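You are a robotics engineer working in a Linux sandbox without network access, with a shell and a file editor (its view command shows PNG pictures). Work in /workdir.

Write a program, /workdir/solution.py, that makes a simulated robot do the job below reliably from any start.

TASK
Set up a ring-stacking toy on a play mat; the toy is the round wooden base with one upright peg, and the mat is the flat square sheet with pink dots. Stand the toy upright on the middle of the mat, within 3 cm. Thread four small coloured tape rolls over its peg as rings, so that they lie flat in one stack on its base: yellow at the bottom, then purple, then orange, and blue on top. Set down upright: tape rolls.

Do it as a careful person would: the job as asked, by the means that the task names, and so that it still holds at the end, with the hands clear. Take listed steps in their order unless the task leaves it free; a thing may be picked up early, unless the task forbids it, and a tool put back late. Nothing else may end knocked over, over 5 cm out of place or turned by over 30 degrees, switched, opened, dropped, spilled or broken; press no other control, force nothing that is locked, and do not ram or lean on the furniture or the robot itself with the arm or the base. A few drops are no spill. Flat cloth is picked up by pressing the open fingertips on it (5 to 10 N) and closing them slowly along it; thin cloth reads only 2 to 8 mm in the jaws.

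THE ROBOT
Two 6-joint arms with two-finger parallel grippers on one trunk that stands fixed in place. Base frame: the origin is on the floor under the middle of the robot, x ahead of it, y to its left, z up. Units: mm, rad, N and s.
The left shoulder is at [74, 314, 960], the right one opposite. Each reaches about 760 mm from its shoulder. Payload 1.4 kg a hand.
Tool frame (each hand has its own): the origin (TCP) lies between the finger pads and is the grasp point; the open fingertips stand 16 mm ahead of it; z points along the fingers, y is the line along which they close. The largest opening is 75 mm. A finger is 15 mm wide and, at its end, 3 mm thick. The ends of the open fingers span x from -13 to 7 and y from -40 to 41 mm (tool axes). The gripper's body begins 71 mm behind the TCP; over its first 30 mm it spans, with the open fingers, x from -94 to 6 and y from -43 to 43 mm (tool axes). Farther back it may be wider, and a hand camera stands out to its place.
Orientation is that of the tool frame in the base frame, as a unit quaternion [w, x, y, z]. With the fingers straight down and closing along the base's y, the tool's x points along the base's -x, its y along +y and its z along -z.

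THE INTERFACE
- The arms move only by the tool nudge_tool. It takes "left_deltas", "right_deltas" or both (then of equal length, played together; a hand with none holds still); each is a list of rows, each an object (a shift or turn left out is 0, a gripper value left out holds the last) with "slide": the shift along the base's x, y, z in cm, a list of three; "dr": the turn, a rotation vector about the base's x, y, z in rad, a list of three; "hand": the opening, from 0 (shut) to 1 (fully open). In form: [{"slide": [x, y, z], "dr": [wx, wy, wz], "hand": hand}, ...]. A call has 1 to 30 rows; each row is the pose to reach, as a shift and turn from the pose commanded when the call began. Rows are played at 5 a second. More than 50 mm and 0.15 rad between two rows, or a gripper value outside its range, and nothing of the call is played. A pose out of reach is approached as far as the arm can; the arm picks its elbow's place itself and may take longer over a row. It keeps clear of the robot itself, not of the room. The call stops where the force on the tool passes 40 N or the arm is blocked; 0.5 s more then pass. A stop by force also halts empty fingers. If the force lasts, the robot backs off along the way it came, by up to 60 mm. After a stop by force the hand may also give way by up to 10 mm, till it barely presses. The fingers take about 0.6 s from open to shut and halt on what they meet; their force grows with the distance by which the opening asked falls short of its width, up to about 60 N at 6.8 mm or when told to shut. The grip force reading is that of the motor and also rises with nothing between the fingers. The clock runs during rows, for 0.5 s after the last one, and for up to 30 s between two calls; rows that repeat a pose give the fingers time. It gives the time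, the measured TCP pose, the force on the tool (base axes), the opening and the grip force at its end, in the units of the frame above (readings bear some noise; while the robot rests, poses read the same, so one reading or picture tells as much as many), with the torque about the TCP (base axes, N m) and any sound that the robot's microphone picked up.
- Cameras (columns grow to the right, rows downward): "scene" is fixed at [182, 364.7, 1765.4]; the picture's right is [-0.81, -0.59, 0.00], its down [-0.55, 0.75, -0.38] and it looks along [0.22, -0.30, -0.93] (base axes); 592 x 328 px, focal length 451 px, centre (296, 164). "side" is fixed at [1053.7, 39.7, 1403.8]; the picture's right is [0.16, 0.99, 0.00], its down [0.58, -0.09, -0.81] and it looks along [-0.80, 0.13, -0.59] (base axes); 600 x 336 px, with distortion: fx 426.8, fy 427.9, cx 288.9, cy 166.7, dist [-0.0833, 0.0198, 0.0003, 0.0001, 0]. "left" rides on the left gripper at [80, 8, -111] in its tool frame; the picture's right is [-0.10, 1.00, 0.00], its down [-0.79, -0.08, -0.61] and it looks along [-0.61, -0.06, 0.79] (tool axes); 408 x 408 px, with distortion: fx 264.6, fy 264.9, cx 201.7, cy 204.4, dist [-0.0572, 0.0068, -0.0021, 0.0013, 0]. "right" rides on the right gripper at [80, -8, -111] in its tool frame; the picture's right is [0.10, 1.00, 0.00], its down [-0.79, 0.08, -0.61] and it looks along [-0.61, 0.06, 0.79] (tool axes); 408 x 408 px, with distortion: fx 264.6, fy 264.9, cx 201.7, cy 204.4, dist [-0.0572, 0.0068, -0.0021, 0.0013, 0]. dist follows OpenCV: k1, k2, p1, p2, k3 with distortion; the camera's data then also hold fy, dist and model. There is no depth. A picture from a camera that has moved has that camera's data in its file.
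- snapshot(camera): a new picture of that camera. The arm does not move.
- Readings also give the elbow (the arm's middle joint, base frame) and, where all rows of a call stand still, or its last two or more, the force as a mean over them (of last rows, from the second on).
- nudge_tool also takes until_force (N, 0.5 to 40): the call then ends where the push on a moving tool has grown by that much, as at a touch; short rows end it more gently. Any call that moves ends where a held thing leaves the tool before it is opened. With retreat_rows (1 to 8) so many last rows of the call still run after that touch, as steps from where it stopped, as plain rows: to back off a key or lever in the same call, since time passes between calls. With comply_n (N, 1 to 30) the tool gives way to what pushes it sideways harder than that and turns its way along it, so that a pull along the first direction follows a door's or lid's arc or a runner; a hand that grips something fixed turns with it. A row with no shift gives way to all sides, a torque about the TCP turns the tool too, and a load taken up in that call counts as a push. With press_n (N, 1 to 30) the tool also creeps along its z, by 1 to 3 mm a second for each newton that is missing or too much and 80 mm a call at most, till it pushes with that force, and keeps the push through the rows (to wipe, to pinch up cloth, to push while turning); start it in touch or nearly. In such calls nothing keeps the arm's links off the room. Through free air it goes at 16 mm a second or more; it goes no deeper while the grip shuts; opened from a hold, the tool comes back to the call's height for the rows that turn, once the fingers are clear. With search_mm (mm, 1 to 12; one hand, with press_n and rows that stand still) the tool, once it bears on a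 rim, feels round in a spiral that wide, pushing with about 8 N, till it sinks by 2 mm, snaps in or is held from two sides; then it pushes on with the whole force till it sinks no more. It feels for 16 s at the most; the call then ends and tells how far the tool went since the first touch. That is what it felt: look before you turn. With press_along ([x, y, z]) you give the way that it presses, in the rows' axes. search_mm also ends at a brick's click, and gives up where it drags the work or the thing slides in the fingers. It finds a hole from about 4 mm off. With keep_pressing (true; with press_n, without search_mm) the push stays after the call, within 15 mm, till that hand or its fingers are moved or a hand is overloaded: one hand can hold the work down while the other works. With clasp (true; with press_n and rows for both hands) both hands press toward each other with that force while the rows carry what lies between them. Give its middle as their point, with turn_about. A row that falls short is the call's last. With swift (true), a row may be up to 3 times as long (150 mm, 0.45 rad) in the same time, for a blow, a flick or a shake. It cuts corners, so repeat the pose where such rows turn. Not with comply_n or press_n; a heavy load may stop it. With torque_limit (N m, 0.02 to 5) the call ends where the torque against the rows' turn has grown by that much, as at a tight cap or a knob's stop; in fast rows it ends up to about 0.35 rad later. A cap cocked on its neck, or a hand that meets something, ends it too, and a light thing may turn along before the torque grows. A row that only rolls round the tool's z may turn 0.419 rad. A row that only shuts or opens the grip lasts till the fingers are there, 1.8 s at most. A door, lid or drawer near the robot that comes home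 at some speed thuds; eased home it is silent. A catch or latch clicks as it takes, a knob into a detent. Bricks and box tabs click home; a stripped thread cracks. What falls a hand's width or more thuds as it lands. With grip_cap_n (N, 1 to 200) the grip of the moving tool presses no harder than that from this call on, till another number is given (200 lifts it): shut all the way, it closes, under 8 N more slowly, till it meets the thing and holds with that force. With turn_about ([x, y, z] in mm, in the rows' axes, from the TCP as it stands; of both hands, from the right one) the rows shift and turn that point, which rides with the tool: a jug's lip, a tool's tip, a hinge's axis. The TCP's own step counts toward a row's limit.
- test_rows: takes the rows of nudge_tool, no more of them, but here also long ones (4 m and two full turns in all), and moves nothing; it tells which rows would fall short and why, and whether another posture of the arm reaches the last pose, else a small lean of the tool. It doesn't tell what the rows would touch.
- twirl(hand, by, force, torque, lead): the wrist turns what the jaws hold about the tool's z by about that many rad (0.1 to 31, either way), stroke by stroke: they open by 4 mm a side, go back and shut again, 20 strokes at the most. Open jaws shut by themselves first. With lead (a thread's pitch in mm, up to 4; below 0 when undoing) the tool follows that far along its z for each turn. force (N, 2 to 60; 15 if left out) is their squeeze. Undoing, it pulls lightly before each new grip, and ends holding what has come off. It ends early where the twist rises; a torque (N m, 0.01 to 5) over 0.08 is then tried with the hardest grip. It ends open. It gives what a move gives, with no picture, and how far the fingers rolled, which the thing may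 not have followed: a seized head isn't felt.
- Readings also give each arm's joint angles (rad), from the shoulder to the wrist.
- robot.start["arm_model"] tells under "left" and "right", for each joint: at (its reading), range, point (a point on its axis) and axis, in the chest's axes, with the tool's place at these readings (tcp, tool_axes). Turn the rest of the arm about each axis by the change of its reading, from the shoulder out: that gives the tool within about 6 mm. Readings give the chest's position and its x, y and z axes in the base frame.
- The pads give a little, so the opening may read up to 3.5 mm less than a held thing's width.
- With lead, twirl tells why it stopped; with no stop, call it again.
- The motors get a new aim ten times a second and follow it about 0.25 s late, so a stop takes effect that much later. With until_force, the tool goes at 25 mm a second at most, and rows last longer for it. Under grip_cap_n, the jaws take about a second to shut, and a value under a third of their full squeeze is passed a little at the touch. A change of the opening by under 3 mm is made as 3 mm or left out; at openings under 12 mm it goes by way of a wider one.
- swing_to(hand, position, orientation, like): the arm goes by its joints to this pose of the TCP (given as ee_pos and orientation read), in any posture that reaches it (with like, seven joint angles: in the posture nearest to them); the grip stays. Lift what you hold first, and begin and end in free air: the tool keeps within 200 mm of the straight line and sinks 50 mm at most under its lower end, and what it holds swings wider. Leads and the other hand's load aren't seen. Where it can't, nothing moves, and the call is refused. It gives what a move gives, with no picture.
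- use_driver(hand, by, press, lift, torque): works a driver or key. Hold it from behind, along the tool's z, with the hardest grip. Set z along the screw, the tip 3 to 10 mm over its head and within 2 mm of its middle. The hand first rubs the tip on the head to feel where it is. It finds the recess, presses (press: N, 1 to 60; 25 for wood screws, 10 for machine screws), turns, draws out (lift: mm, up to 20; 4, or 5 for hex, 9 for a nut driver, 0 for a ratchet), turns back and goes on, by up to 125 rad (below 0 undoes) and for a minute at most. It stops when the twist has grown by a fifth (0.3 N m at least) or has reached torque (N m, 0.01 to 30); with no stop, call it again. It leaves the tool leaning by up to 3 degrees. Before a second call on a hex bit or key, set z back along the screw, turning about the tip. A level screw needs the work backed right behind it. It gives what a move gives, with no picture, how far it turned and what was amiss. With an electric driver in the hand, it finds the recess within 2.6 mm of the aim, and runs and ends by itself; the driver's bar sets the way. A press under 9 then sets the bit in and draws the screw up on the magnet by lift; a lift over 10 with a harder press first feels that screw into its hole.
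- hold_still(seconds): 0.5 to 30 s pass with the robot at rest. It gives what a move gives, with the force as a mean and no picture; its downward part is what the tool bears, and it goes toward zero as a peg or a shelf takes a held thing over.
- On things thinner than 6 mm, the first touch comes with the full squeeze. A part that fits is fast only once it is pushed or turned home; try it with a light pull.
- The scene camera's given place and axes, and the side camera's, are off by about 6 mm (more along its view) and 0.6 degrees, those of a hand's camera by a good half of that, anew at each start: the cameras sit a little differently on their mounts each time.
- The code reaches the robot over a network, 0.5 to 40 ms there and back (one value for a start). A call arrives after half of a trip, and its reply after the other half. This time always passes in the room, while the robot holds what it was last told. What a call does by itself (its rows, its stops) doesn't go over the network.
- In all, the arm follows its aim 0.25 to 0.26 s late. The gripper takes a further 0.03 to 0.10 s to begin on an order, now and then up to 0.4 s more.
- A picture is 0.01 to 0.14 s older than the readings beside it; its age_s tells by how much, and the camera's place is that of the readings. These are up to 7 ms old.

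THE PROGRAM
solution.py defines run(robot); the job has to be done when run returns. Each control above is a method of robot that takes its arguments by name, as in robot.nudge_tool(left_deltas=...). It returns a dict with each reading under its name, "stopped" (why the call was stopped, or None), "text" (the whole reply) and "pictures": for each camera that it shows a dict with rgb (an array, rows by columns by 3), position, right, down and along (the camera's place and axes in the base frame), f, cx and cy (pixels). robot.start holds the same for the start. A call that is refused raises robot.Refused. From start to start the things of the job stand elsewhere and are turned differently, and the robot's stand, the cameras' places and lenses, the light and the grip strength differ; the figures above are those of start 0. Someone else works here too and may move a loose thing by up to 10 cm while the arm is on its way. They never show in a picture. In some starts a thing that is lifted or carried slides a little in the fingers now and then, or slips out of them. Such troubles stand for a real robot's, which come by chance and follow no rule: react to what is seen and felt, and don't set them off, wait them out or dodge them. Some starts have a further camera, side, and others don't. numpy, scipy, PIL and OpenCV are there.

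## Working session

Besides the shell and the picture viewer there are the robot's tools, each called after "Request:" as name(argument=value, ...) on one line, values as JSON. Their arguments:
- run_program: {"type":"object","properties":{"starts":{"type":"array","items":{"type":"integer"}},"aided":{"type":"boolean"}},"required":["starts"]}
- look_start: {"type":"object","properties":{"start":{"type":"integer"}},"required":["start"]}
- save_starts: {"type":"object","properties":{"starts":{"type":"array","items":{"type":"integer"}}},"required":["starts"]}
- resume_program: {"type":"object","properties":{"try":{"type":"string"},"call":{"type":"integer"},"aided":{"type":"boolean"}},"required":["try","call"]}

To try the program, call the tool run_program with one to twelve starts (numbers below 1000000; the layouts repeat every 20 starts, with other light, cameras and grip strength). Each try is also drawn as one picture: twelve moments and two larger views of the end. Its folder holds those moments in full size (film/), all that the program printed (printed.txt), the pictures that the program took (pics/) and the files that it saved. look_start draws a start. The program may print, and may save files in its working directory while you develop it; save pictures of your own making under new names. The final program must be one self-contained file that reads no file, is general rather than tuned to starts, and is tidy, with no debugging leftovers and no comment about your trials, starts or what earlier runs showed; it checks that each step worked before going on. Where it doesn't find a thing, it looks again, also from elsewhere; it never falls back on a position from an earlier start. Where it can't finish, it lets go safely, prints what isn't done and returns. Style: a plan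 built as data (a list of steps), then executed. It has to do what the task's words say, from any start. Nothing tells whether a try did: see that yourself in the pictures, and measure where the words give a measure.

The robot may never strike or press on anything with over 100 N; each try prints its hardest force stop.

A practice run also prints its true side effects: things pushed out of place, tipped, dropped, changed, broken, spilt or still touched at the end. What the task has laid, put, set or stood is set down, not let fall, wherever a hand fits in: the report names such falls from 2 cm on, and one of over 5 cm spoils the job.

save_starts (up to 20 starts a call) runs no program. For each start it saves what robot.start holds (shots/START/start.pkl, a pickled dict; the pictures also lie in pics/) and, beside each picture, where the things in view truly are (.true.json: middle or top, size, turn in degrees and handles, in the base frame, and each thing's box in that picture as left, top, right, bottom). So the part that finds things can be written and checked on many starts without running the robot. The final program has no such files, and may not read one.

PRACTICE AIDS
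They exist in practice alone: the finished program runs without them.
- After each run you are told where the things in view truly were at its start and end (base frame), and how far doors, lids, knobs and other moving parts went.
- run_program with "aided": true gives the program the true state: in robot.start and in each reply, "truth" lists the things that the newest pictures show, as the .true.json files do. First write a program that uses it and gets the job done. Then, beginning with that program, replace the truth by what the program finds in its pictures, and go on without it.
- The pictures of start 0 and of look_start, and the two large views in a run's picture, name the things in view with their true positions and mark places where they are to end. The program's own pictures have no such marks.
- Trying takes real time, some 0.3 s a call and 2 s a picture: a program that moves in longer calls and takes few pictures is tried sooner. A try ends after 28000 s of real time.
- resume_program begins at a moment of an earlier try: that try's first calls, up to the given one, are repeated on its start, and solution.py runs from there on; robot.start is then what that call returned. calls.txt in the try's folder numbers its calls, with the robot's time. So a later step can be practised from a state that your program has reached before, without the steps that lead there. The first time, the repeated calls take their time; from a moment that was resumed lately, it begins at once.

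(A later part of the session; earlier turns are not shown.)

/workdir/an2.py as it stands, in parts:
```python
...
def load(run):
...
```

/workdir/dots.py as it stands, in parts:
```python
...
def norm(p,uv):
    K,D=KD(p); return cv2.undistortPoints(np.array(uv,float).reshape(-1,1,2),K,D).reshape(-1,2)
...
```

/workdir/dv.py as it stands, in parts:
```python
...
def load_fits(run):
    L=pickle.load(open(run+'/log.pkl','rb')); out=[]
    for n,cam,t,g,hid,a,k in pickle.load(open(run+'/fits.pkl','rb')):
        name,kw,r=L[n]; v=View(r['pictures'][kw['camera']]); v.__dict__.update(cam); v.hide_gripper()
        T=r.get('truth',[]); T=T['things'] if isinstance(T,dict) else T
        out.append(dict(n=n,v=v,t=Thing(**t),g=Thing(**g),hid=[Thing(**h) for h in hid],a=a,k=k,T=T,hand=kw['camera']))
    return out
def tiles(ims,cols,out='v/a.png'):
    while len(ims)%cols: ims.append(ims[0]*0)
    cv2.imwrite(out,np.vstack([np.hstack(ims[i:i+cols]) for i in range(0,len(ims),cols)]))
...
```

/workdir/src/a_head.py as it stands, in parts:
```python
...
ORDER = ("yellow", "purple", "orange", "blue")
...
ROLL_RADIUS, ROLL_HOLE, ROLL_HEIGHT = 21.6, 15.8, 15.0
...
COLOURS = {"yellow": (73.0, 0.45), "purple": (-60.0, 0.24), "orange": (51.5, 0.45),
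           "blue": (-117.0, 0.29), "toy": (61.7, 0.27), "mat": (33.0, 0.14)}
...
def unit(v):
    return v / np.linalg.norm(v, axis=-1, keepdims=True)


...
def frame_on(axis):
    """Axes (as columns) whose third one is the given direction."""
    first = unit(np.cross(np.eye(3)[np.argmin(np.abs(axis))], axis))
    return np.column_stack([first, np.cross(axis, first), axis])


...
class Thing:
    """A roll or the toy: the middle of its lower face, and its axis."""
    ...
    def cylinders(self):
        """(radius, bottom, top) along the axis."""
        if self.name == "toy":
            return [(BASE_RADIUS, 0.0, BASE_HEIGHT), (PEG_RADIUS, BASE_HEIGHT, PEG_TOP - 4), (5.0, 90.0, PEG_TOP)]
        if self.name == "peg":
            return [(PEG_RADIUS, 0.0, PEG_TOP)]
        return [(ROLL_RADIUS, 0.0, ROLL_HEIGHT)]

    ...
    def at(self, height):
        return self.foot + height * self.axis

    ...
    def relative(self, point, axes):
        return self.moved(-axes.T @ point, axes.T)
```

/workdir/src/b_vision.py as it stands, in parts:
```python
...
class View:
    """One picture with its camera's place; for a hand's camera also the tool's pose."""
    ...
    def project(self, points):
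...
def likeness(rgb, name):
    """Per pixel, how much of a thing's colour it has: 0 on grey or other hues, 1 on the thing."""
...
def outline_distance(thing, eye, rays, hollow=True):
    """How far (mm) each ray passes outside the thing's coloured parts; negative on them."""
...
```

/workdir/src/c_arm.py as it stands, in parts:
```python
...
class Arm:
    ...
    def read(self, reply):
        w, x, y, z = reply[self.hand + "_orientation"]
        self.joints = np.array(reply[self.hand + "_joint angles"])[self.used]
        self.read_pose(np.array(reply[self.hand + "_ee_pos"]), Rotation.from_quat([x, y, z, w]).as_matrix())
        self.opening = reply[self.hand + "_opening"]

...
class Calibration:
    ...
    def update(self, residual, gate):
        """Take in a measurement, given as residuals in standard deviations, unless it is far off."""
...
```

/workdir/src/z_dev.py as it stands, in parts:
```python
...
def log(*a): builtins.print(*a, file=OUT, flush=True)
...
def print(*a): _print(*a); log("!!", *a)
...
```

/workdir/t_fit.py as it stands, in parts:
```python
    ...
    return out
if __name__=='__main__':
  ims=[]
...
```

```bash
cd /workdir && grep -n -A32 "grasp yellow" runs/007_start4/out.txt | sed -n 1,48p | cut -c1-220; echo; grep -n -B8 -A3 "Trouble" runs/007_start7/out.txt | cut -c1-220; echo;  grep -n -B22  "Trouble" runs/007_start13/out.txt | head -30| cut -c1-220
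```

```text
34:grasp yellow left 1.21 [ 35.   -4.7 -29.4]
35-  travel 31 t=70 l [329.  277.9 892.3] [-4.7 28.6] err [-0.2  1.3  1.5] [-0.2  0.5] F [6.5, -1.0, -0.1]
36-    fit 32 yellow [421.8 268.7 741.9] d [ 6.7 -2.1 -6.4] lean 0.1 m 0.84 tool [-12.3  -3.9 171.4] true [413. 269. 757.] tilt 0 err [ 8.8 -0.3 -7.6]
37-    fit 32 yellow [423.1 268.5 740.8] d [ 8.  -2.3 -7.6] lean 0.1 m 0.85 tool [-12.9  -3.9 173.1] true [413. 269. 757.] tilt 0 err [10.1 -0.5 -8.7]
38:grasp yellow left 1.41 [ 35.   -4.9 -29.4]
39-  travel 33 t=73 l [416.6 269.1 806.3] [-4.9 35. ] err [-1.8 -0.9 -2.1] [-0.  -0.7] F [-0.2, 1.1, 1.8]
40-    fit 34 yellow [419.5 266.4 744.3] d [-3.6 -2.2 -4. ] lean 0.1 m 0.95 tool [24.7 -1.  45.8] true [413. 269. 757.] tilt 0 err [ 6.6 -2.6 -5.2]
41-  glide 35 t=75 l [413.  266.9 764.8] [-4.9 35. ] err [-1.9  0.8  1. ] [ 0.5 -0.5] F [-1.5, 0.9, 5.6]
42-    fit 36 yellow [427.4 265.9 741.9] d [ 7.9 -0.5 -6.4] lean 0.3 m 0.84 tool [-5.1 -0.7 22.3] true [413. 269. 757.] tilt 0 err [14.4 -3.1 -7.6]
43-    fit 36 yellow [427.7 265.8 741.8] d [12.1 -2.6 -6.5] lean 0.3 m 0.84 tool [-5.2 -0.7 22.5] true [413. 269. 757.] tilt 0 err [14.6 -3.2 -7.7]
44-  glide 37 t=76 l [421.1 266.4 762.4] [-4.9 35. ] err [-9.1  0.9  3.4] [ 0.1 -1.8] F [-12.5, 1.5, 10.7]
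45-    fit 38 yellow [427.3 265.4 741.7] d [-0.4 -0.4 -6.6] lean 0.3 m 0.84 tool [-4.7 -0.6 21.7] true [413. 269. 757.] tilt 0 err [14.3 -3.6 -7.8]
46-  glide 39 t=77 l [420.8 266.  762.3] [-4.9 35. ] err [-8.4  2.   2.9] [ 0.3 -1.9] F [-15.3, 0.8, 20.3]
47-!! Trouble with 'thread the yellow roll over the peg': the fingers cannot get round yellow.
48-  release 40
49-  glide 41 t=82 l [415.6 267.3 892.3] [-4.8 33.8] err [20.4 -2.7  2.8] [-0.4  4.8] F [-0.2, -0.2, -3.5]
50:grasp yellow left 1.35 [ 35.   -5.4 -29.4]
51-  travel 42 t=84 l [341.3 273.5 892.3] [-5.4 28.6] err [ 0.8 -0.5 -2.5] [-0.1  0.1] F [4.4, -0.3, 0.0]
52-    fit 43 yellow [423.2 268.3 740.3] d [-4.1  2.8 -8.1] lean 0.0 m 0.84 tool [ -3.4   3.9 163. ] true [413. 269. 757.] tilt 0 err [10.2 -0.7 -9.2]
53-    fit 43 yellow [422.5 268.4 740.9] d [ 7.2 -1.1 -7.4] lean 0.1 m 0.84 tool [ -3.1   4.  162.1] true [413. 269. 757.] tilt 0 err [ 9.5 -0.6 -8.6]
54:grasp yellow left 1.40 [ 35.   -5.  -29.4]
55-  travel 44 t=87 l [416.  268.9 806.4] [-5. 35.] err [-2.1  0.7 -4.7] [ 0.3 -0.7] F [-0.5, 0.3, 1.7]
56-    fit 45 yellow [420.  268.3 744.1] d [-2.5 -0.1 -4.2] lean 0.1 m 0.95 tool [22.3 -1.1 44.3] true [413. 269. 757.] tilt 0 err [ 7.  -0.7 -5.4]
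57-  glide 46 t=89 l [413.4 268.8 764.7] [-5. 35.] err [-2.   0.4  0.9] [-0.3 -0.6] F [-3.5, 0.2, 11.7]
58-    fit 47 yellow [427.2 265.4 741.7] d [ 7.2 -2.9 -6.6] lean 0.3 m 0.82 tool [-5.  -2.2 22. ] true [413. 269. 757.] tilt 0 err [14.2 -3.6 -7.8]
59-    fit 47 yellow [427.5 265.3 741.6] d [13.5 -3.  -6.7] lean 0.3 m 0.83 tool [-5.1 -2.2 22.2] true [413. 269. 757.] tilt 0 err [14.4 -3.7 -7.9]
60-  glide 48 t=90 l [420.9 265.9 762.1] [-5. 35.] err [-8.2  2.5  2.9] [ 0.6 -1.4] F [-13.8, 3.4, 15.7]
61-    fit 49 yellow [426.4 265.6 742. ] d [-1.   0.3 -6.4] lean 0.4 m 0.85 tool [-3.7 -2.1 20.5] true [413. 269. 757.] tilt 0 err [13.4 -3.4 -7.5]
62-  glide 50 t=91 l [419.9 266.2 762.5] [-5. 35.] err [-6.7  1.9  2.5] [ 0.  -1.4] F [-17.1, 2.1, 23.1]
63-!! Trouble with 'thread the yellow roll over the peg': the fingers cannot get round yellow.
64-  release 51
65-  glide 52 t=95 l [416.5 267.8 892.3] [-4.9 34.3] err [15.  -2.8 -0.5] [-0.4  3.5] F [0.5, -0.1, -2.4]
66:grasp yellow left 1.34 [ 35.   -5.3 -29.4]
67-  travel 53 t=98 l [340.4 273.7 892.3] [-5.3 28.6] err [-2.2 -0.4 -5.2] [-0.2 -0.5] F [1.6, 0.0, -0.8]
68-    fit 54 yellow [422.8 266.8 739.9] d [-3.7  1.2 -8.4] lean 0.1 m 0.85 tool [ -9.8   1.4 162.6] true [413. 269. 757.] tilt 0 err [ 9.8 -2.2 -9.6]
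69-    fit 54 yellow [422.1 266.9 740.5] d [ 7.7 -0.7 -7.8] lean 0.1 m 0.84 tool [ -9.5   1.4 161.8] true [413. 269. 757.] tilt 0 err [ 9.2 -2.1 -9. ]
70:grasp yellow left 1.43 [ 35.   -5.2 -29.4]
71-  travel 55 t=101 l [415.6 267.5 806.1] [-5.2 35. ] err [-3.1 -1.6 -5.9] [-0.1 -0.9] F [2.3, -0.9, 1.9]
72-    fit 56 yellow [420.3 267.9 744. ] d [-1.8  1.  -4.3] lean 0.1 m 0.94 tool [20.2  3.1 44.1] true [413. 269. 757.] tilt 0 err [ 7.3 -1.1 -5.5]
73-  glide 57 t=102 l [413.8 268.5 764.6] [-5.2 35. ] err [-2.5  0.4  0.9] [ 0.1 -0.7] F [-5.0, -0.6, 11.8]
74-    fit 58 yellow [426.9 267.7 742. ] d [ 6.5 -0.2 -6.3] lean 0.3 m 0.83 tool [-4.4  0.1 21.3] true [413. 269. 757.] tilt 0 err [13.8 -1.3 -7.5]
75-    fit 58 yellow [427.  267.7 741.9] d [12.7 -2.2 -6.4] lean 0.3 m 0.84 tool [-4.4  0.1 21.4] true [413. 269. 757.] tilt 0 err [13.9 -1.3 -7.6]
76-  glide 59 t=104 l [420.4 268.3 762.5] [-5.2 35. ] err [-8.3  0.4  2.9] [ 0.1 -1.7] F [-13.3, -1.0, 16.5]
77-    fit 60 yellow [426.7 267.2 741.8] d [-0.2 -0.5 -6.6] lean 0.3 m 0.85 tool [-4.1  0.1 20.9] true [413. 269. 757.] tilt 0 err [13.7 -1.8 -7.7]
78-  glide 61 t=105 l [420.2 267.8 762.3] [-5.2 35. ] err [-7.6  1.   2.9] [ 0.1 -1.8] F [-13.0, -0.9, 22.1]
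79-!! Trouble with 'thread the yellow roll over the peg': the fingers cannot get round yellow.
80-  release 62
81-  glide 63 t=109 l [412.6 268.6 892.3] [-5.1 33.2] err [20.2 -1.9  0.8] [-0.2  4.6] F [0.4, -0.6, -2.9]

121-  grip 102 42.9 20.5
122-  glide 103 t=188 r [ 564.  -262.2  781. ] [ 4. 30.] err [-0.3 -1.1 -1.2] [ 0.  -0.3] F [4.1, 0.3, -4.3]
123-    fit 104 orange [ 569.8 -262.1  759.7] d [-1.2  0.1  0.5] lean 0.4 m 0.92 tool [ 1.2  0.2 14.1] true [ 556. -279.  774.] tilt 0 err [13.9 16.9 -6.8]
124-  travel 105 t=194 r [427.8  -3.8 892.3] [38.8 30. ] err [-1.7 -0.5 -1.5] [ 0.6 -0.1] F [1.2, 0.5, -1.7]
125-    fit 106 orange [430.1  -0.8 870.6] d [-0.7 -0.6  0.5] lean 1.1 m 0.91 tool [ 1.7  0.2 13.2] true [427. -16. 883.] tilt 1 err [ 3.1 15.3 -4.9]
126-    fit 106 toy [505.2  68.6 747. ] d [ 6.1 15.1 -1.4] lean 0.2 m 0.89 tool [-25.2   6.5 171.2] true [505.  52. 802.] tilt 0 err [ 0.2 16.8 -3. ]
127-    fit 106 toy [505.7  69.4 746.3] d [15.7 15.8 -2.1] lean 0.1 m 0.91 tool [-25.6   6.7 172.2] true [505.  52. 802.] tilt 0 err [ 0.7 17.4 -3.7]
128-    fit 106 toy [574.7 144.6 747.2] d [18.6  7.1 -1.1] lean 0.0 m 0.00 tool [-113.7   21.   221.7] true [505.  52. 802.] tilt 0 err [69.7 92.6 -2.8]
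129:!! Trouble with 'thread the orange roll over the peg': the toy is not where it was.
130-  travel 107 t=200 r [ 564.  -262.2  773. ] [ 4. 30.] err [-1.1 -1.7  0.5] [-0.8 -0.2] F [-4.4, 0.3, 2.7]
131-  glide 108 t=201 r [ 564.  -262.2  763. ] [ 4. 30.] err [-1.1 -0.5  0.5] [ 0.1 -0.2] F [-0.7, 1.0, 1.9]
132-  release 109

103-    fit 90 orange [ 516.7 -138.   745.9] d [ 10.7   4.  -10.8] lean 0.1 m 0.85 tool [ -8.4  25.1 172.5] true [ 508. -160.  757.] tilt 0 err [ 8.7 22.  -3.6]
104-  travel 91 t=178 r [ 470.7 -178.6  940.7] [16.5 11.5] err [-1.6 -1.7 -0.4] [ 0.3 -0.5] F [-7.0, -1.5, -2.5]
105-    fit 92 orange [ 512.7 -140.3  749.8] d [ 2.7  1.7 -6.8] lean 0.0 m 0.84 tool [-18.1  27.8 189. ] true [ 508. -160.  757.] tilt 0 err [ 4.7 19.7  0.3]
106-grasp orange right 0.40 [30.  19.4 46.9]
107-  travel 93 t=180 r [ 431.1 -169.1  900.7] [19.4 28.6] err [-0.1  1.9  1.2] [0.1 0.1] F [4.6, 0.8, 0.9]
108-    fit 94 orange [ 515.8 -136.   746.7] d [  3.1   4.3 -10. ] lean 0.2 m 0.83 tool [ -8.4   0.9 172.3] true [ 508. -160.  757.] tilt 0 err [ 7.8 24.  -2.8]
109-    fit 94 orange [ 516.5 -135.7  746. ] d [ 11.8   4.6 -10.6] lean 0.1 m 0.84 tool [ -8.8   0.9 173.2] true [ 508. -160.  757.] tilt 0 err [ 8.5 24.3 -3.5]
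110-  travel 95 t=182 r [ 464.1 -157.4  940.7] [19.4 11.5] err [-0.8 -1.9 -1.7] [ 0.4 -0.3] F [-9.6, -2.3, -3.1]
111-    fit 96 orange [ 513.1 -140.6  750.1] d [ 0.5 -0.2 -6.6] lean 0.0 m 0.84 tool [-17.2   2.6 187.9] true [ 508. -160.  757.] tilt 0 err [ 5.1 19.4  0.6]
112-grasp orange right 0.40 [30.  19.4 46.9]
113-  travel 97 t=184 r [ 431.6 -169.3  900.7] [19.4 28.6] err [0.1 2.  2.5] [-0.   0.2] F [3.9, 1.2, 0.9]
114-    fit 98 orange [ 515.9 -136.1  746.7] d [ 2.8  4.5 -9.9] lean 0.2 m 0.84 tool [ -7.1   0.7 173.5] true [ 508. -160.  757.] tilt 0 err [ 7.9 23.9 -2.8]
115-    fit 98 orange [ 516.5 -135.8  746.1] d [  9.4   2.8 -10.6] lean 0.1 m 0.85 tool [ -7.4   0.8 174.4] true [ 508. -160.  757.] tilt 0 err [ 8.6 24.2 -3.4]
116-  travel 99 t=186 r [ 464.6 -157.7  940.7] [19.4 11.5] err [-1.7 -1.6 -1.8] [ 0.2 -0.2] F [-9.9, -3.5, -2.2]
117-    fit 100 orange [ 512.9 -140.1  750.1] d [-0.3  0.5 -6.5] lean 0.0 m 0.83 tool [-17.7   3.3 188.2] true [ 508. -160.  757.] tilt 0 err [ 4.9 19.9  0.6]
118-grasp orange right 0.40 [30.  19.5 46.9]
119-  travel 101 t=189 r [ 431.3 -168.9  900.7] [19.5 28.6] err [1.2 1.8 1.5] [-0.3  0.6] F [6.7, 2.1, 1.4]
120-    fit 102 orange [ 516.  -136.3  746.9] d [ 3.1  3.8 -9.8] lean 0.2 m 0.85 tool [ -6.1   1.4 172.3] true [ 508. -160.  757.] tilt 0 err [ 8.  23.7 -2.6]
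121-    fit 102 orange [ 516.6 -136.   746.3] d [  9.7   4.1 -10.4] lean 0.1 m 0.86 tool [ -6.3   1.4 173.2] true [ 508. -160.  757.] tilt 0 err [ 8.6 24.  -3.2]
122-  travel 103 t=191 r [ 464.3 -157.2  940.7] [19.5 11.5] err [ 0.3 -1.1 -0.6] [ 0.3 -0.1] F [-6.0, -1.9, -2.5]
123-    fit 104 orange [ 512.8 -139.7  750.2] d [-0.1  0.4 -6.5] lean 0.0 m 0.84 tool [-15.1   2.5 188.7] true [ 508. -160.  757.] tilt 0 err [ 4.8 20.3  0.7]
124-grasp orange right 0.40 [30.  19.5 46.9]
125:!! Trouble with 'thread the orange roll over the peg': orange keeps moving.
--
130-    fit 107 orange [ 516.8 -136.2  746.1] d [ 10.    3.5 -10.6] lean 0.1 m 0.84 tool [ -7.2  -0.9 173.6] true [ 508. -160.  757.] tilt 0 err [ 8.8 23.8 -3.4]
131-  travel 108 t=197 r [ 464.3 -156.9  940.7] [19.5 11.5] err [-1.9 -1.2 -1.6] [ 0.2 -0.6] F [-7.6, -2.7, -2.0]
132-    fit 109 orange [ 512.5 -139.8  750.2] d [-0.2 -0.1 -6.4] lean 0.0 m 0.85 tool [-18.6   1.8 188. ] true [ 508. -160.  757.] tilt 0 err [ 4.5 20.2  0.7]
133-grasp orange right 0.40 [30.  19.5 46.9]
134-  travel 110 t=199 r [ 431.  -168.6  900.7] [19.5 28.6] err [0.9 1.1 1.2] [-0.1  0.3] F [6.0, 1.3, 2.0]
135-    fit 111 orange [ 516.5 -138.3  746.6] d [  3.9   1.4 -10. ] lean 0.2 m 0.83 tool [ -7.3  -1.  172.3] true [ 508. -160.  757.] tilt 0 err [ 8.5 21.7 -2.9]
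```

```bash
cd /workdir && grep -n "mat \|^grasp\|Trouble" runs/007_start7/out.txt | cut -c1-150; echo; grep -n "mat \|^grasp" runs/007_start13/out.txt | cut -c1-150 | head -24; echo; grep -n "mat \|^grasp" runs/007_start4/out.txt | cut -c1-150 | head -12; cat t_show.py; python3 t_show.py runs/007_start4 160 3 3 32y 34y 36y 38y 45y 47y
```

```text
3:    mat 3 True [494.3  46.  746.7] [ 0.   0.5  0.7  1.1  0.6 -0.3] [-0.  0. -0.]
5:grasp toy left 0.04 [ 18.  -11.5 -30.3]
7:    mat 6 True [497.6  49.8 747.6] [ 0.   0.2  0.8  1.4  0.6 -0.8] [-2.2  4.8  1.7]
9:    mat 8 True [496.9  50.1 746.8] [ 0.   0.2  1.   1.3  0.6 -0.9] [-1.9  4.8  1.7]
11:    mat 11 True [497.6  50.  748.6] [-0.   0.1  0.6  1.6  0.6 -1.1] [-2.2  4.8  1.8]
14:grasp toy left 0.04 [ 18.   -9.7 -30.3]
24:    mat 22 True [497.5  50.  748.5] [-0.   0.2  0.6  1.7  0.6 -1.1] [-2.2  4.8  1.8]
29:    mat 27 True [497.8  50.4 749.1] [-0.   0.1  0.6  1.8  0.6 -1. ] [-2.2  4.8  1.7]
32:grasp yellow left 1.21 [ 35.  -22.8 -29.3]
35:grasp yellow left 1.28 [ 35.  -21.2 -29.3]
59:    mat 52 True [497.9  50.4 748.1] [-0.   0.1  0.9  1.5  0.6 -0.7] [-2.2  4.6  1.7]
63:grasp purple left 0.65 [ 30.  -50.6 -29.5]
67:grasp purple left 0.40 [ 30.  -51.1 -29.5]
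90:    mat 76 True [498.   50.6 747.7] [-0.   0.1  1.1  1.4  0.5 -0.7] [-2.2  4.6  1.7]
94:grasp orange right 0.40 [30.   0.7 38.8]
97:    mat 82 True [504.9  61.9 748.8] [ 1.9 -0.4  0.3 -2.1  0.6 -1.6] [1.2 2.5 1.8]
99:    mat 84 True [505.3  62.3 748.2] [ 1.9 -0.   0.3 -2.5  0.6 -1.6] [1.3 2.6 1.6]
101:    mat 87 True [505.9  63.5 748.3] [ 2.   0.3 -0.  -2.5  0.6 -1.5] [1.5 2.8 1.3]
108:grasp orange right 0.40 [30.   3.7 38.8]
112:grasp orange right 0.40 [30.   4.  38.8]
129:!! Trouble with 'thread the orange roll over the peg': the toy is not where it was.
135:    mat 112 True [505.9  63.7 748.4] [ 2.   0.2 -0.  -2.5  0.6 -1.5] [1.6 2.7 1.3]
139:grasp orange right 0.70 [30.   4.2 39.6]
145:grasp orange right 0.70 [30.   3.9 39.6]
151:grasp orange right 0.70 [30.   4.  39.6]
157:grasp orange right 0.70 [30.   4.  39.6]
161:grasp orange right 0.70 [30.   4.1 39.6]
188:    mat 151 True [506.   63.7 748.2] [ 2.   0.3 -0.1 -2.4  0.6 -1.7] [1.6 2.7 1.3]
192:grasp blue right 0.73 [30.  18.5 39.6]
195:grasp blue right 0.73 [30.  18.4 39.6]
218:    mat 175 True [506.1  63.7 748.1] [ 2.   0.3 -0.1 -2.4  0.6 -1.7] [1.6 2.6 1.3]

3:    mat 3 True [435.2 102.9 737.8] [ 0.   1.3  2.   3.   1.6 -0.5] [-0.   0.  -0.2]
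5:grasp toy left 0.00 [ 10.    2.1 -27.7]
7:    mat 6 True [430.6 104.2 736.7] [0.  1.1 1.3 3.9 1.6 0.4] [2.7 0.3 5.5]
9:    mat 8 True [438.1 104.8 747.5] [0.  0.3 0.9 5.3 1.7 0.2] [-7.3  2.5  3. ]
11:    mat 11 True [438.6 103.7 748.5] [0.  0.5 0.6 5.4 1.6 0.3] [-7.1  2.1  3. ]
14:grasp toy left 0.00 [ 10.    3.8 -27.7]
26:    mat 24 True [437.5 103.4 750.8] [0.  0.4 0.2 5.9 1.5 0.1] [-7.2  2.1  3. ]
31:    mat 29 True [438.1 103.3 754. ] [ 0.   0.3 -0.5  6.7  1.5  0.2] [-7.2  2.1  2.9]
35:grasp yellow left 0.99 [ -20.    -5.5 -107.1]
38:grasp yellow left 0.99 [ -20.    -4.4 -107.1]
61:    mat 54 True [437.1 103.4 755.4] [ 0.   0.2 -0.6  6.8  1.5  0.1] [-7.   2.   2.6]
65:grasp purple left 0.00 [ 10.  -47.9 -27.2]
68:grasp purple left 0.02 [ 10.  -39.5 -15.7]
90:    mat 77 True [436.8 103.1 756.6] [ 0.   0.2 -0.8  7.1  1.5  0.1] [-7.1  2.   2.7]
94:grasp orange right 0.40 [30.  16.5 46.9]
97:    mat 83 True [442.3 112.1 757. ] [ 2.4 -0.8 -0.2 -1.7  0.   0.9] [4.6 8.6 0.2]
99:    mat 85 True [445.1 116.9 755.9] [ 2.7 -0.7  0.  -2.2 -0.2  0.4] [0.  5.5 4. ]
101:    mat 88 True [446.  119.1 756.7] [ 2.9 -0.2 -0.6 -2.2 -0.3  0.4] [0.1 5.5 3.4]
106:grasp orange right 0.40 [30.  19.4 46.9]
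112:grasp orange right 0.40 [30.  19.4 46.9]
118:grasp orange right 0.40 [30.  19.5 46.9]
124:grasp orange right 0.40 [30.  19.5 46.9]
127:grasp orange right 0.40 [30.  19.5 46.9]
133:grasp orange right 0.40 [30.  19.5 46.9]

3:    mat 4 True [508.9  46.9 746.4] [-0.  -0.2 -0.2 -0.3 -0.2  0.1] [-0. -0. -0.]
5:grasp toy left 0.04 [ 18.   -0.6 -29.4]
7:    mat 7 True [508.   47.7 748.5] [-0.  -0.1  0.1 -0.6 -0.6 -1.7] [ 0.9  1.1 -4.1]
9:    mat 9 True [507.6  47.1 748.2] [-0.   0.   0.  -0.5 -0.7 -1.8] [ 1.2  0.9 -4. ]
11:    mat 12 True [507.5  48.3 748.7] [-0.  -0.2  0.2 -0.5 -0.7 -1.7] [ 1.   0.7 -3.7]
15:grasp toy left 0.04 [ 18.   -5.7 -29.4]
25:    mat 23 True [507.5  47.9 748.3] [-0.  -0.2  0.2 -0.5 -0.7 -1.9] [ 0.9  0.8 -3.7]
31:    mat 29 True [507.7  48.  748.3] [-0.  -0.1  0.2 -0.5 -0.7 -1.8] [ 0.9  0.7 -3.7]
34:grasp yellow left 1.21 [ 35.   -4.7 -29.4]
38:grasp yellow left 1.41 [ 35.   -4.9 -29.4]
50:grasp yellow left 1.35 [ 35.   -5.4 -29.4]
54:grasp yellow left 1.40 [ 35.   -5.  -29.4]
exec(open('dv.py').read())
F=load_fits(sys.argv[1]); size=int(sys.argv[2]); sc=int(sys.argv[3]); ims=[]
for a in sys.argv[5:]:
    n,nm=int(a[:-1]),a[-1]
    ims.append(crop([f for f in F if f['n']==n and f['t'].name[0]==nm][-1],size,sc))
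tiles(ims,int(sys.argv[4]))
```

View /workdir/v/a.png

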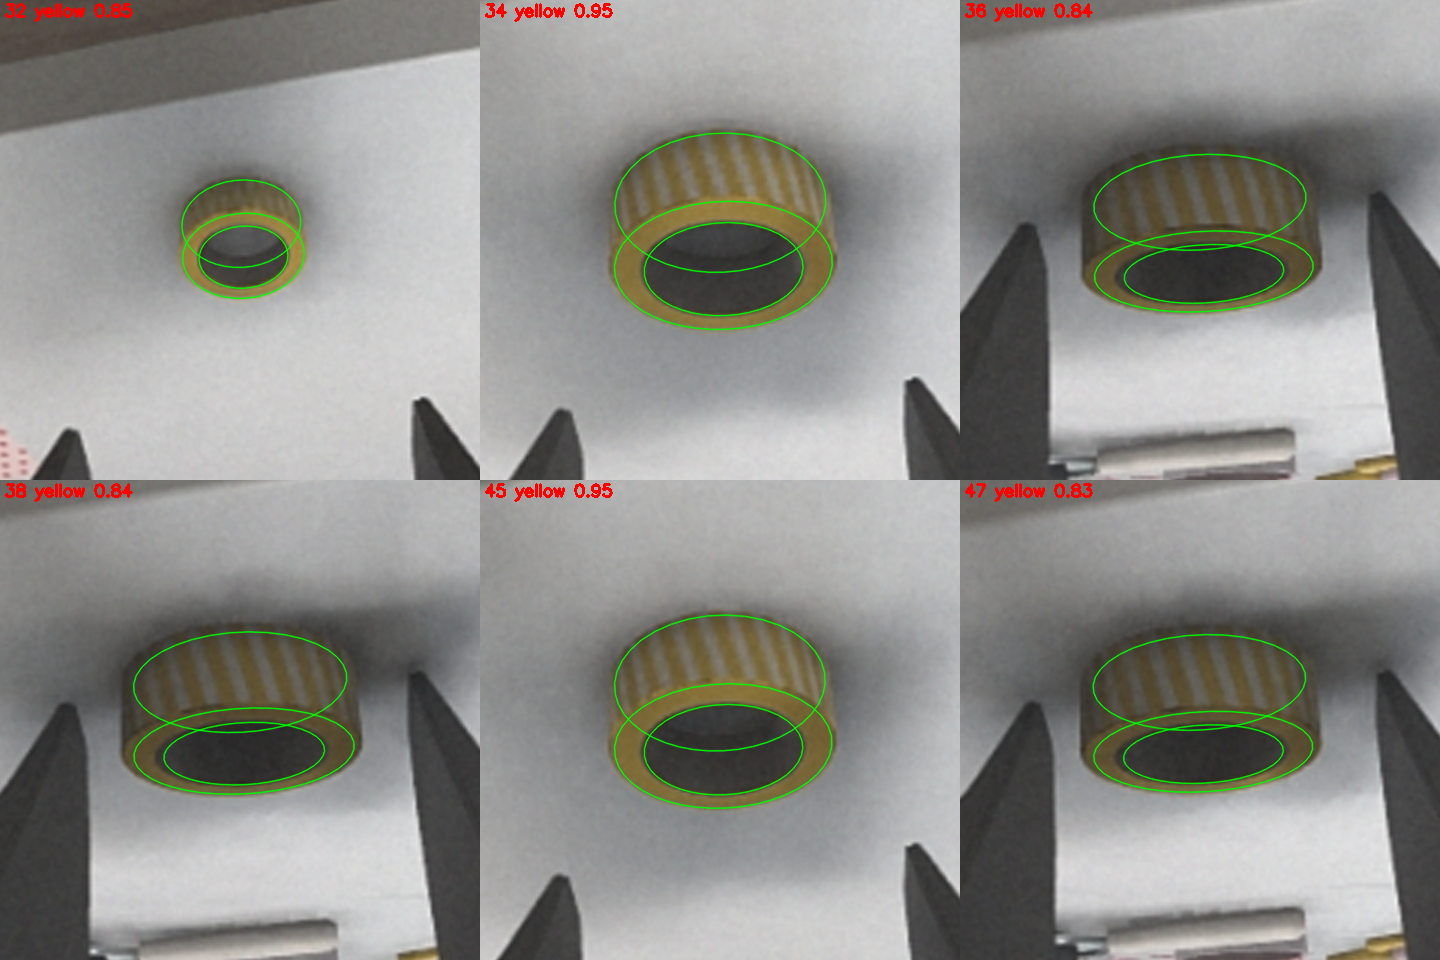

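```bash
cd /workdir && cat > t_like.py <<'E'
exec(open('dv.py').read())
ims=[]
for a in sys.argv[1:]:
    run,a=a.split(':'); F=load_fits('runs/'+run); n,nm=int(a[:-1]),a[-1]
    f=[f for f in F if f['n']==n and f['t'].name[0]==nm][-1]; v=f['v']
    size=120; c=np.clip(v.project(f['t'].middle),size/2,408-size/2); x,y=(c-size/2).astype(int)
    rgb=cv2.GaussianBlur(v.rgb,(0,0),0.6)[y:y+size,x:x+size]
    red,green,blue=np.moveaxis(rgb,-1,0); hue,sat=COLOURS[f['t'].name]
    ch=((red-green)/2**.5+1j*(red+green-2*blue)/6**.5)*np.exp(-1j*np.radians(hue))/(rgb.mean(-1)+10)
    g=lambda im:cv2.resize(np.clip(im,0,255).astype(np.uint8) if im.ndim==3 else cv2.cvtColor(np.clip(im,0,255).astype(np.uint8),8),None,fx=3,fy=3,interpolation=cv2.INTER_NEAREST)
    L=np.log(rgb+8); gr=np.sqrt(sum(cv2.Sobel(L[...,i],-1,a,b)**2 for i in range(3) for a,b in((1,0),(0,1))))
    ims+=[g(rgb[...,::-1]*1.4),g(likeness(rgb,f['t'].name)*200),g(ch.real/sat*200),g(gr*120)]
tiles(ims,4)
E
python3 t_like.py 007_start4:36y 007_start13:94o; grep -n "fit.*purple" runs/007_start7/out.txt | cut -c1-170 | head; grep -n "fit.*blue" runs/007_start7/out.txt | cut -c1-170 | head
```

```text
65:    fit 55 purple [ 429.1 -157.1  748.2] d [-0.9  0.9  0.1] lean 0.0 m 0.96 tool [  3.4  -4.6 156. ] true [ 436. -153.  757.] tilt 0 err [-6.9 -4.1 -1.3]
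69:    fit 57 purple [ 427.6 -156.3  750.5] d [-1.6  0.8  2.4] lean 0.1 m 0.97 tool [28.8 -1.2 51.7] true [ 436. -153.  757.] tilt 0 err [-8.5 -3.3  1. ]
72:    fit 60 purple [ 427.7 -156.8  749.7] d [ 0.1 -0.5  1.7] lean 0.2 m 0.95 tool [ 3.   0.4 15.5] true [ 436. -153.  757.] tilt 0 err [-8.3 -3.8  0.2]
75:    fit 63 purple [ 427.1 -155.8  763.9] d [-0.4  0.2  0.4] lean 0.4 m 0.94 tool [ 1.5 -0.2 14. ] true [ 435. -153.  769.] tilt 1 err [-8.  -2.7  2.4]
77:    fit 65 purple [427.3  91.5 873.3] d [ 0.5 -0.4 -0.1] lean 1.3 m 0.94 tool [ 1.1 -0.3 14.3] true [434.  90. 884.] tilt 1 err [-6.8  1.5 -3.2]
80:    fit 67 purple [497.6  53.8 874.3] d [-0.7  0.4  0.3] lean 1.2 m 0.93 tool [ 1.6 -0.3 13.6] true [504.  52. 885.] tilt 1 err [-6.6  1.9 -3.2]
92:    fit 76 purple [500.6  55.5 773.7] d [ 1.5  1.9 -1. ] lean 0.6 m 0.85 tool [-20.5   0.1 142.4] true [506.  54. 785.] tilt 0 err [-5.4  1.5 -3.8]
111:    fit 93 blue [ 609.4 -113.5  742.2] d [ 8.3  8.3 -6.1] lean 0.1 m 0.90 tool [-49.6 146.4 191.5] true [ 600. -132.  757.] tilt 0 err [ 9.4 18.5 -7.3]
160:    fit 127 blue [ 610.1 -116.3  741.7] d [ 0.7 -2.8 -6.7] lean 0.1 m 0.91 tool [-51.4 145.8 192.9] true [ 600. -132.  757.] tilt 0 err [10.1 15.7 -7.8]
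194:    fit 154 blue [ 608.8 -117.1  743.1] d [-1.3 -0.8 -5.2] lean 0.1 m 0.94 tool [ -2.4   1.5 166.7] true [ 600. -132.  757.] tilt 0 err [ 8.8 14.9 -6.4]
197:    fit 156 blue [ 606.9 -115.4  744.4] d [-1.9  1.7 -3.8] lean 0.2 m 0.97 tool [23.3 -0.4 53. ] true [ 600. -132.  757.] tilt 0 err [ 6.9 16.6 -5.1]
199:    fit 158 blue [ 606.9 -112.3  744.2] d [ 0.   3.1 -4. ] lean 0.2 m 0.95 tool [ 2.9  2.8 16.8] true [ 600. -132.  757.] tilt 0 err [ 6.9 19.7 -5.3]
201:    fit 160 blue [ 607.3 -111.8  744.4] d [ 0.4  0.4 -3.8] lean 0.3 m 0.94 tool [ 0.8  1.2 14.5] true [ 600. -132.  757.] tilt 0 err [ 7.3 20.2 -5.1]
204:    fit 163 blue [ 605.3 -112.2  757.9] d [-2.1 -0.8  0.9] lean 0.4 m 0.95 tool [ 4.1 -0.  12.6] true [ 600. -131.  770.] tilt 0 err [ 5.3 18.8 -4.6]
206:    fit 165 blue [440.4  14.4 869.5] d [ 2.1  1.6 -1.4] lean 0.6 m 0.91 tool [ 2.5 -0.1 15.2] true [438.  -1. 881.] tilt 0 err [ 2.3 15.4 -4. ]
209:    fit 167 blue [505.5  69.3 874.9] d [-1.3 -1.4  0.9] lean 0.6 m 0.90 tool [ 3.6 -0.4 13.5] true [505.  53. 886.] tilt 1 err [ 0.4 16.3 -3.6]
220:    fit 175 blue [506.7  70.  804.2] d [-0.6 -0.5 -0.9] lean 0.7 m 0.91 tool [-38.5   1.2 118. ] true [505.  53. 815.] tilt 0 err [ 1.7 17.  -3.3]
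```

View /workdir/v/a.png

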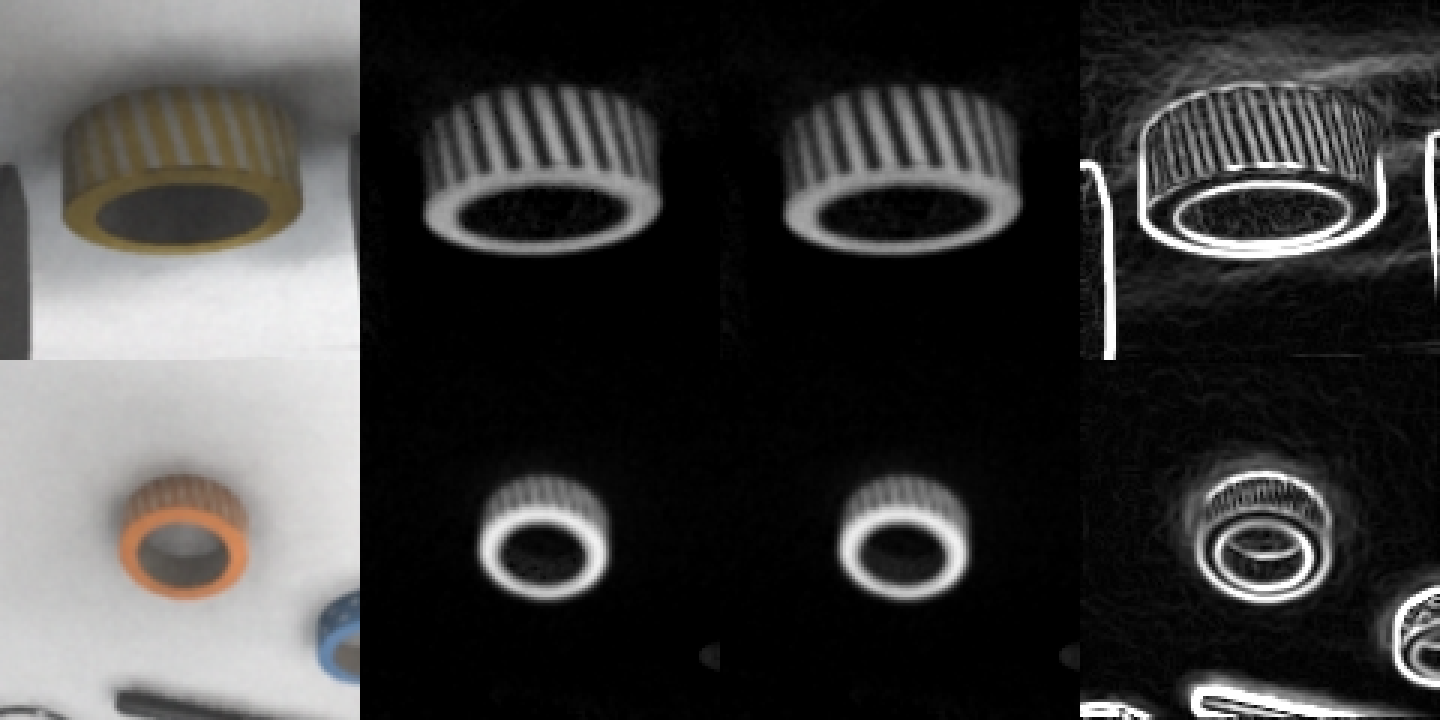

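```bash
cd /workdir && cat > t_cache.py <<'E'
# cache of all fits with their pictures
exec(open('dv.py').read())
out=[]
for run in sorted(glob.glob('runs/00[5-9]_*')+glob.glob('runs/0[1-9]*')):
    try: F=load_fits(run)
    except Exception as e: print(run,e); continue
    seen=set(); L=[]
    for f in F[::-1]:
        key=(f['n'],f['t'].name)
        if f['t'].match<0.6 or key in seen: continue
        seen.add(key); v=f['v']
        L.append(dict(run=run[5:],n=f['n'],v=dict(v.__dict__,rgb=v.rgb.astype(np.float16)),t=f['t'].__dict__,g=f['g'].__dict__,hid=[h.__dict__ for h in f['hid']],a=f['a'],T=[x for x in f['T'] if x.get('name') in('washi tape roll','tape roll stand')],hand=f['hand']))
    pickle.dump(L[::-1],open(run+'/cache.pkl','wb'))
    print(run,len(L))
print([x for x in L[0]['T']])
E
python3 t_cache.py | tail -22; df -h /workdir | tail -1
```

```text
runs/005_start0 111
runs/006_start0 54
runs/006_start1 49
runs/006_start10 0
runs/006_start17 59
runs/006_start2 58
runs/006_start3 54
runs/007_start10 50
runs/007_start11 50
runs/007_start12 52
runs/007_start13 75
runs/007_start14 57
runs/007_start15 50
runs/007_start4 27
runs/007_start5 58
runs/007_start6 48
runs/007_start7 70
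runs/007_start8 52
runs/007_start9 53
[{'name': 'tape roll stand', 'centre': [503.0, 54.0, 802.0], 'size': [80.0, 80.0, 104.0], 'yaw': 51.0, 'tilt': 0, 'foot_top_z': [750.0, 854.0]}, {'name': 'washi tape roll', 'centre': [500.0, 55.0, 770.0], 'size': [44.0, 44.0, 15.0], 'yaw': 62.0, 'tilt': 0, 'foot_top_z': [762.0, 777.0]}, {'name': 'washi tape roll', 'centre': [503.0, 54.0, 785.0], 'size': [44.0, 44.0, 15.0], 'yaw': 135.0, 'tilt': 0, 'foot_top_z': [777.0, 792.0]}, {'name': 'washi tape roll', 'centre': [504.0, 54.0, 800.0], 'size': [44.0, 44.0, 15.0], 'yaw': 157.0, 'tilt': 0, 'foot_top_z': [792.0, 807.0]}, {'name': 'washi tape roll', 'centre': [503.0, 56.0, 815.0], 'size': [44.0, 44.0, 15.0], 'yaw': 113.0, 'tilt': 0, 'foot_top_z': [807.0, 822.0]}]
/dev/vda        252G  3.6G   78G   5% /
```

```bash
cd /workdir && cat > t_pol.py <<'E'
exec(open('dv.py').read())
def load_cache(pats):
    out=[]
    for p in pats:
      for run in sorted(glob.glob('runs/'+p)):
        for f in pickle.load(open(run+'/cache.pkl','rb')):
            v=View.__new__(View); v.__dict__.update(f['v']); f['v']=v
            f['t']=Thing(**f['t']); f['g']=Thing(**f['g']); f['hid']=[Thing(**h) for h in f['hid']]; out.append(f)
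    return out
def edges(view, thing, hidden, reach, mode):
    rim = frame_on(thing.axis)[:, :2] @ [np.cos(np.arange(12) * np.pi / 6), np.sin(np.arange(12) * np.pi / 6)]
    corners = view.project(np.vstack([thing.at(z) + radius * rim.T for radius, *ends in thing.cylinders for z in ends]))
    low = np.maximum(corners.min(0) - 10, 0).astype(int); high = np.minimum(corners.max(0) + 10, view.size).astype(int)
    window = np.s_[low[1]:high[1], low[0]:high[0]]
    rays = view.rays(np.dstack(np.meshgrid(np.arange(low[0], high[0]), np.arange(low[1], high[1]))))
    usable = view.free[window].copy()
    for other in hidden: usable &= outline_distance(other, view.point, rays, hollow=False) > 3.0
    usable=cv2.erode(usable.astype(np.uint8),np.ones((3,3),np.uint8),borderValue=0)>0
    distance = outline_distance(thing, view.point, rays)
    gy,gx=np.gradient(distance); slope=np.hypot(gx,gy)
    on=usable&(np.abs(distance)<0.5*slope)&(slope>0.05)
    normal=np.c_[gx[on],gy[on]]/slope[on,None]
    pts=np.argwhere(on)[:,::-1]-normal*(distance[on]/slope[on])[:,None]
    offs=np.arange(-reach-1,reach+1.01,0.5)
    rgb=cv2.GaussianBlur(view.rgb[window].astype(np.float32),(0,0),0.7)
    S=(pts[:,None]+offs[:,None]*normal[:,None]).astype(np.float32)
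    prof=cv2.remap(rgb,S,None,cv2.INTER_CUBIC,borderMode=cv2.BORDER_REPLICATE)
    d=prof[:,:-2]-prof[:,2:]
    hue=np.radians(COLOURS[thing.name][0]); col=np.cos(hue)*np.array([1,-1,0])/2**.5+np.sin(hue)*np.array([1,1,-2])/6**.5
    if mode=='chroma': st=d@col
    elif mode=='rgb': st=np.linalg.norm(d,axis=-1)
    elif mode=='mix': st=np.sqrt(np.maximum(d@col,0)*np.linalg.norm(d,axis=-1))
    k=st[:,1:-1].argmax(1)+1; i=np.arange(len(k)); a,b,c=st[i,k-1],st[i,k],st[i,k+1]
    ok=(b>=a)&(b>=c)&(b>0)
    off=offs[1:-1][k]+0.5*(c-a)/(2*(2*b-a-c)+1e-6)
    w=np.minimum(b/np.median(b),1)*ok
    return (low+pts+off[:,None]*normal)[ok], slope[on][ok], w[ok], off[ok]
def polish(view, thing, guess, hidden, spread, mode):
    across=frame_on(guess.axis)[:,:2]
    def placed(x):
        axis = unit(guess.axis + across @ x[3:5])
        return Thing(guess.name, guess.middle + x[:3] - axis * guess.cylinders[0][2] / 2, axis)
    x=np.r_[thing.middle-guess.middle,across.T@thing.axis]
    for reach in (4.0,2.0):
        px,slope,w,off=edges(view,placed(x),hidden,reach,mode); rays=view.rays(px)
        def res(x):
            r=outline_distance(placed(x),view.point,rays)/slope
            return np.r_[w*r/(1+(r/(reach/3))**2)**0.35,x/spread]
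        x=least_squares(res,x,x_scale=[1,1,1,.03,.03],max_nfev=8).x
    return placed(x),px
def err(f,t):
    nm = "tape roll stand" if t.name == "toy" else "washi tape roll"
    mid=t.at(52 if t.name=='toy' else 7.5); c=[np.array(x['centre']) for x in f['T'] if x['name']==nm]
    c=min(c,key=lambda c:np.linalg.norm(c-mid)); return mid-c-[0,0,0.4*(t.name!='toy')]
if __name__=='__main__':
    F=load_cache(['006*','007*']); modes=sys.argv[1].split(',')
    if len(sys.argv)>2: ROLL_RADIUS,ROLL_HOLE=map(float,sys.argv[2:4])
    F=[f for f in F if f['t'].name in ORDER and f['t'].foot[2]<758 and f['v'].opening>55 and abs(f['t'].relative(*f['v'].tool).foot[1])<15 and f['t'].match>0.75]
    for f in F:
        f['v'].rgb=f['v'].rgb.astype(np.float32)
        f['d']=f['t'].relative(*f['v'].tool).foot[2]; f['res']={'old':f['t']}
        for m in modes: f['res'][m]=polish(f['v'],f['t'],f['t'],f['hid'],np.r_[30,30,30,0.004,0.004],m)[0]
    seq=[]
    for a,b,c in zip(F,F[1:],F[2:]):
        if a['run']==c['run'] and a['t'].name==b['t'].name==c['t'].name and a['d']>110 and 35<b['d']<80 and c['d']<35: seq.append((a,b,c))
    print(len(seq))
    for m in ['old']+modes:
        D=[]
        for s in seq:
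            ray=[unit(f['res'][m].middle-f['v'].point) for f in s]; e=[err(f,f['res'][m]) for f in s]
            D.append([(e[0]-e[1])@ray[0],(e[2]-e[1])@ray[2],e[0][2],e[1][2],e[2][2]])
        D=np.array(D); print(m,'mean',D.mean(0),'sd',D.std(0),'max',np.abs(D).max(0))
        for n in ORDER: print('    ',n,D[[s[0]['t'].name==n for s in seq]].mean(0))
E
time python3 t_pol.py chroma,rgb,mix
```

```text
53
old mean [ 2.3  1.8 -5.2 -3.8 -4.2] sd [1.8 2.6 4.2 3.7 3.9] max [ 5.9  8.9 12.  10.6 11.6]
     yellow [ 2.   3.3 -4.4 -3.  -3.9]
     purple [ 2.5  0.5 -3.3 -1.7 -1.8]
     orange [ 2.9  0.9 -7.4 -5.9 -5.8]
     blue [ 2.1  1.2 -5.9 -4.8 -5.1]
chroma mean [ 2.3  1.8 -5.2 -3.8 -4.2] sd [1.8 2.6 4.2 3.7 3.9] max [ 5.9  8.9 12.  10.6 11.6]
     yellow [ 2.   3.3 -4.4 -3.  -3.9]
     purple [ 2.5  0.5 -3.3 -1.7 -1.8]
     orange [ 2.9  0.9 -7.4 -5.9 -5.8]
     blue [ 2.1  1.2 -5.9 -4.8 -5.1]
rgb mean [ 2.3  1.8 -5.2 -3.8 -4.2] sd [1.8 2.6 4.2 3.7 3.9] max [ 5.9  8.9 12.  10.6 11.6]
     yellow [ 2.   3.3 -4.4 -3.  -3.9]
     purple [ 2.5  0.5 -3.3 -1.7 -1.8]
     orange [ 2.9  0.9 -7.4 -5.9 -5.8]
     blue [ 2.1  1.2 -5.9 -4.8 -5.1]
mix mean [ 2.3  1.8 -5.2 -3.8 -4.2] sd [1.8 2.6 4.2 3.7 3.9] max [ 5.9  8.9 12.  10.6 11.6]
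     yellow [ 2.   3.3 -4.4 -3.  -3.9]
     purple [ 2.5  0.5 -3.3 -1.7 -1.8]
     orange [ 2.9  0.9 -7.4 -5.9 -5.8]
     blue [ 2.1  1.2 -5.9 -4.8 -5.1]
real	0m11.561s
user	0m10.104s
sys	0m1.553s
```

```bash
cd /workdir && sed -i 's/x=least_squares(res,x,x_scale=\[1,1,1,.03,.03\],max_nfev=8).x/x=x+least_squares(lambda d:res(x+d),np.zeros(5),x_scale=[3,3,3,.1,.1],max_nfev=8).x/' t_pol.py && time python3 t_pol.py chroma,rgb,mix
```

```text
53
old mean [ 2.3  1.8 -5.2 -3.8 -4.2] sd [1.8 2.6 4.2 3.7 3.9] max [ 5.9  8.9 12.  10.6 11.6]
     yellow [ 2.   3.3 -4.4 -3.  -3.9]
     purple [ 2.5  0.5 -3.3 -1.7 -1.8]
     orange [ 2.9  0.9 -7.4 -5.9 -5.8]
     blue [ 2.1  1.2 -5.9 -4.8 -5.1]
chroma mean [ 0.8  0.4 -2.6 -2.3 -2.6] sd [1.  0.6 3.6 3.4 3.4] max [3.3 1.7 9.2 8.3 8.7]
     yellow [ 0.6  0.7 -2.  -1.7 -2.1]
     purple [ 0.5  0.  -0.2 -0.2 -0.4]
     orange [ 1.4  0.2 -4.  -3.6 -3.8]
     blue [ 0.9  0.5 -4.  -3.7 -4. ]
rgb mean [-0.4  0.  -1.2 -1.8 -2.2] sd [0.7 0.7 3.7 3.6 3.3] max [2.  1.6 8.2 8.  8.5]
     yellow [-0.6  0.  -0.5 -1.1 -1.6]
     purple [-0.8  0.1  1.4  0.4 -0.1]
     orange [ 0.1 -0.2 -2.8 -3.3 -3.5]
     blue [-0.3  0.1 -2.8 -3.4 -3.6]
mix mean [ 0.1  0.1 -1.8 -2.1 -2.4] sd [0.8 0.5 3.6 3.5 3.3] max [2.  1.3 8.6 8.1 8.5]
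     yellow [-0.1  0.1 -1.2 -1.5 -1.8]
     purple [-0.4  0.1  0.8  0.2 -0.2]
     orange [ 0.7 -0.1 -3.4 -3.5 -3.6]
     blue [ 0.1  0.3 -3.2 -3.5 -3.7]
real	0m20.934s
user	0m20.224s
sys	0m0.841s
```

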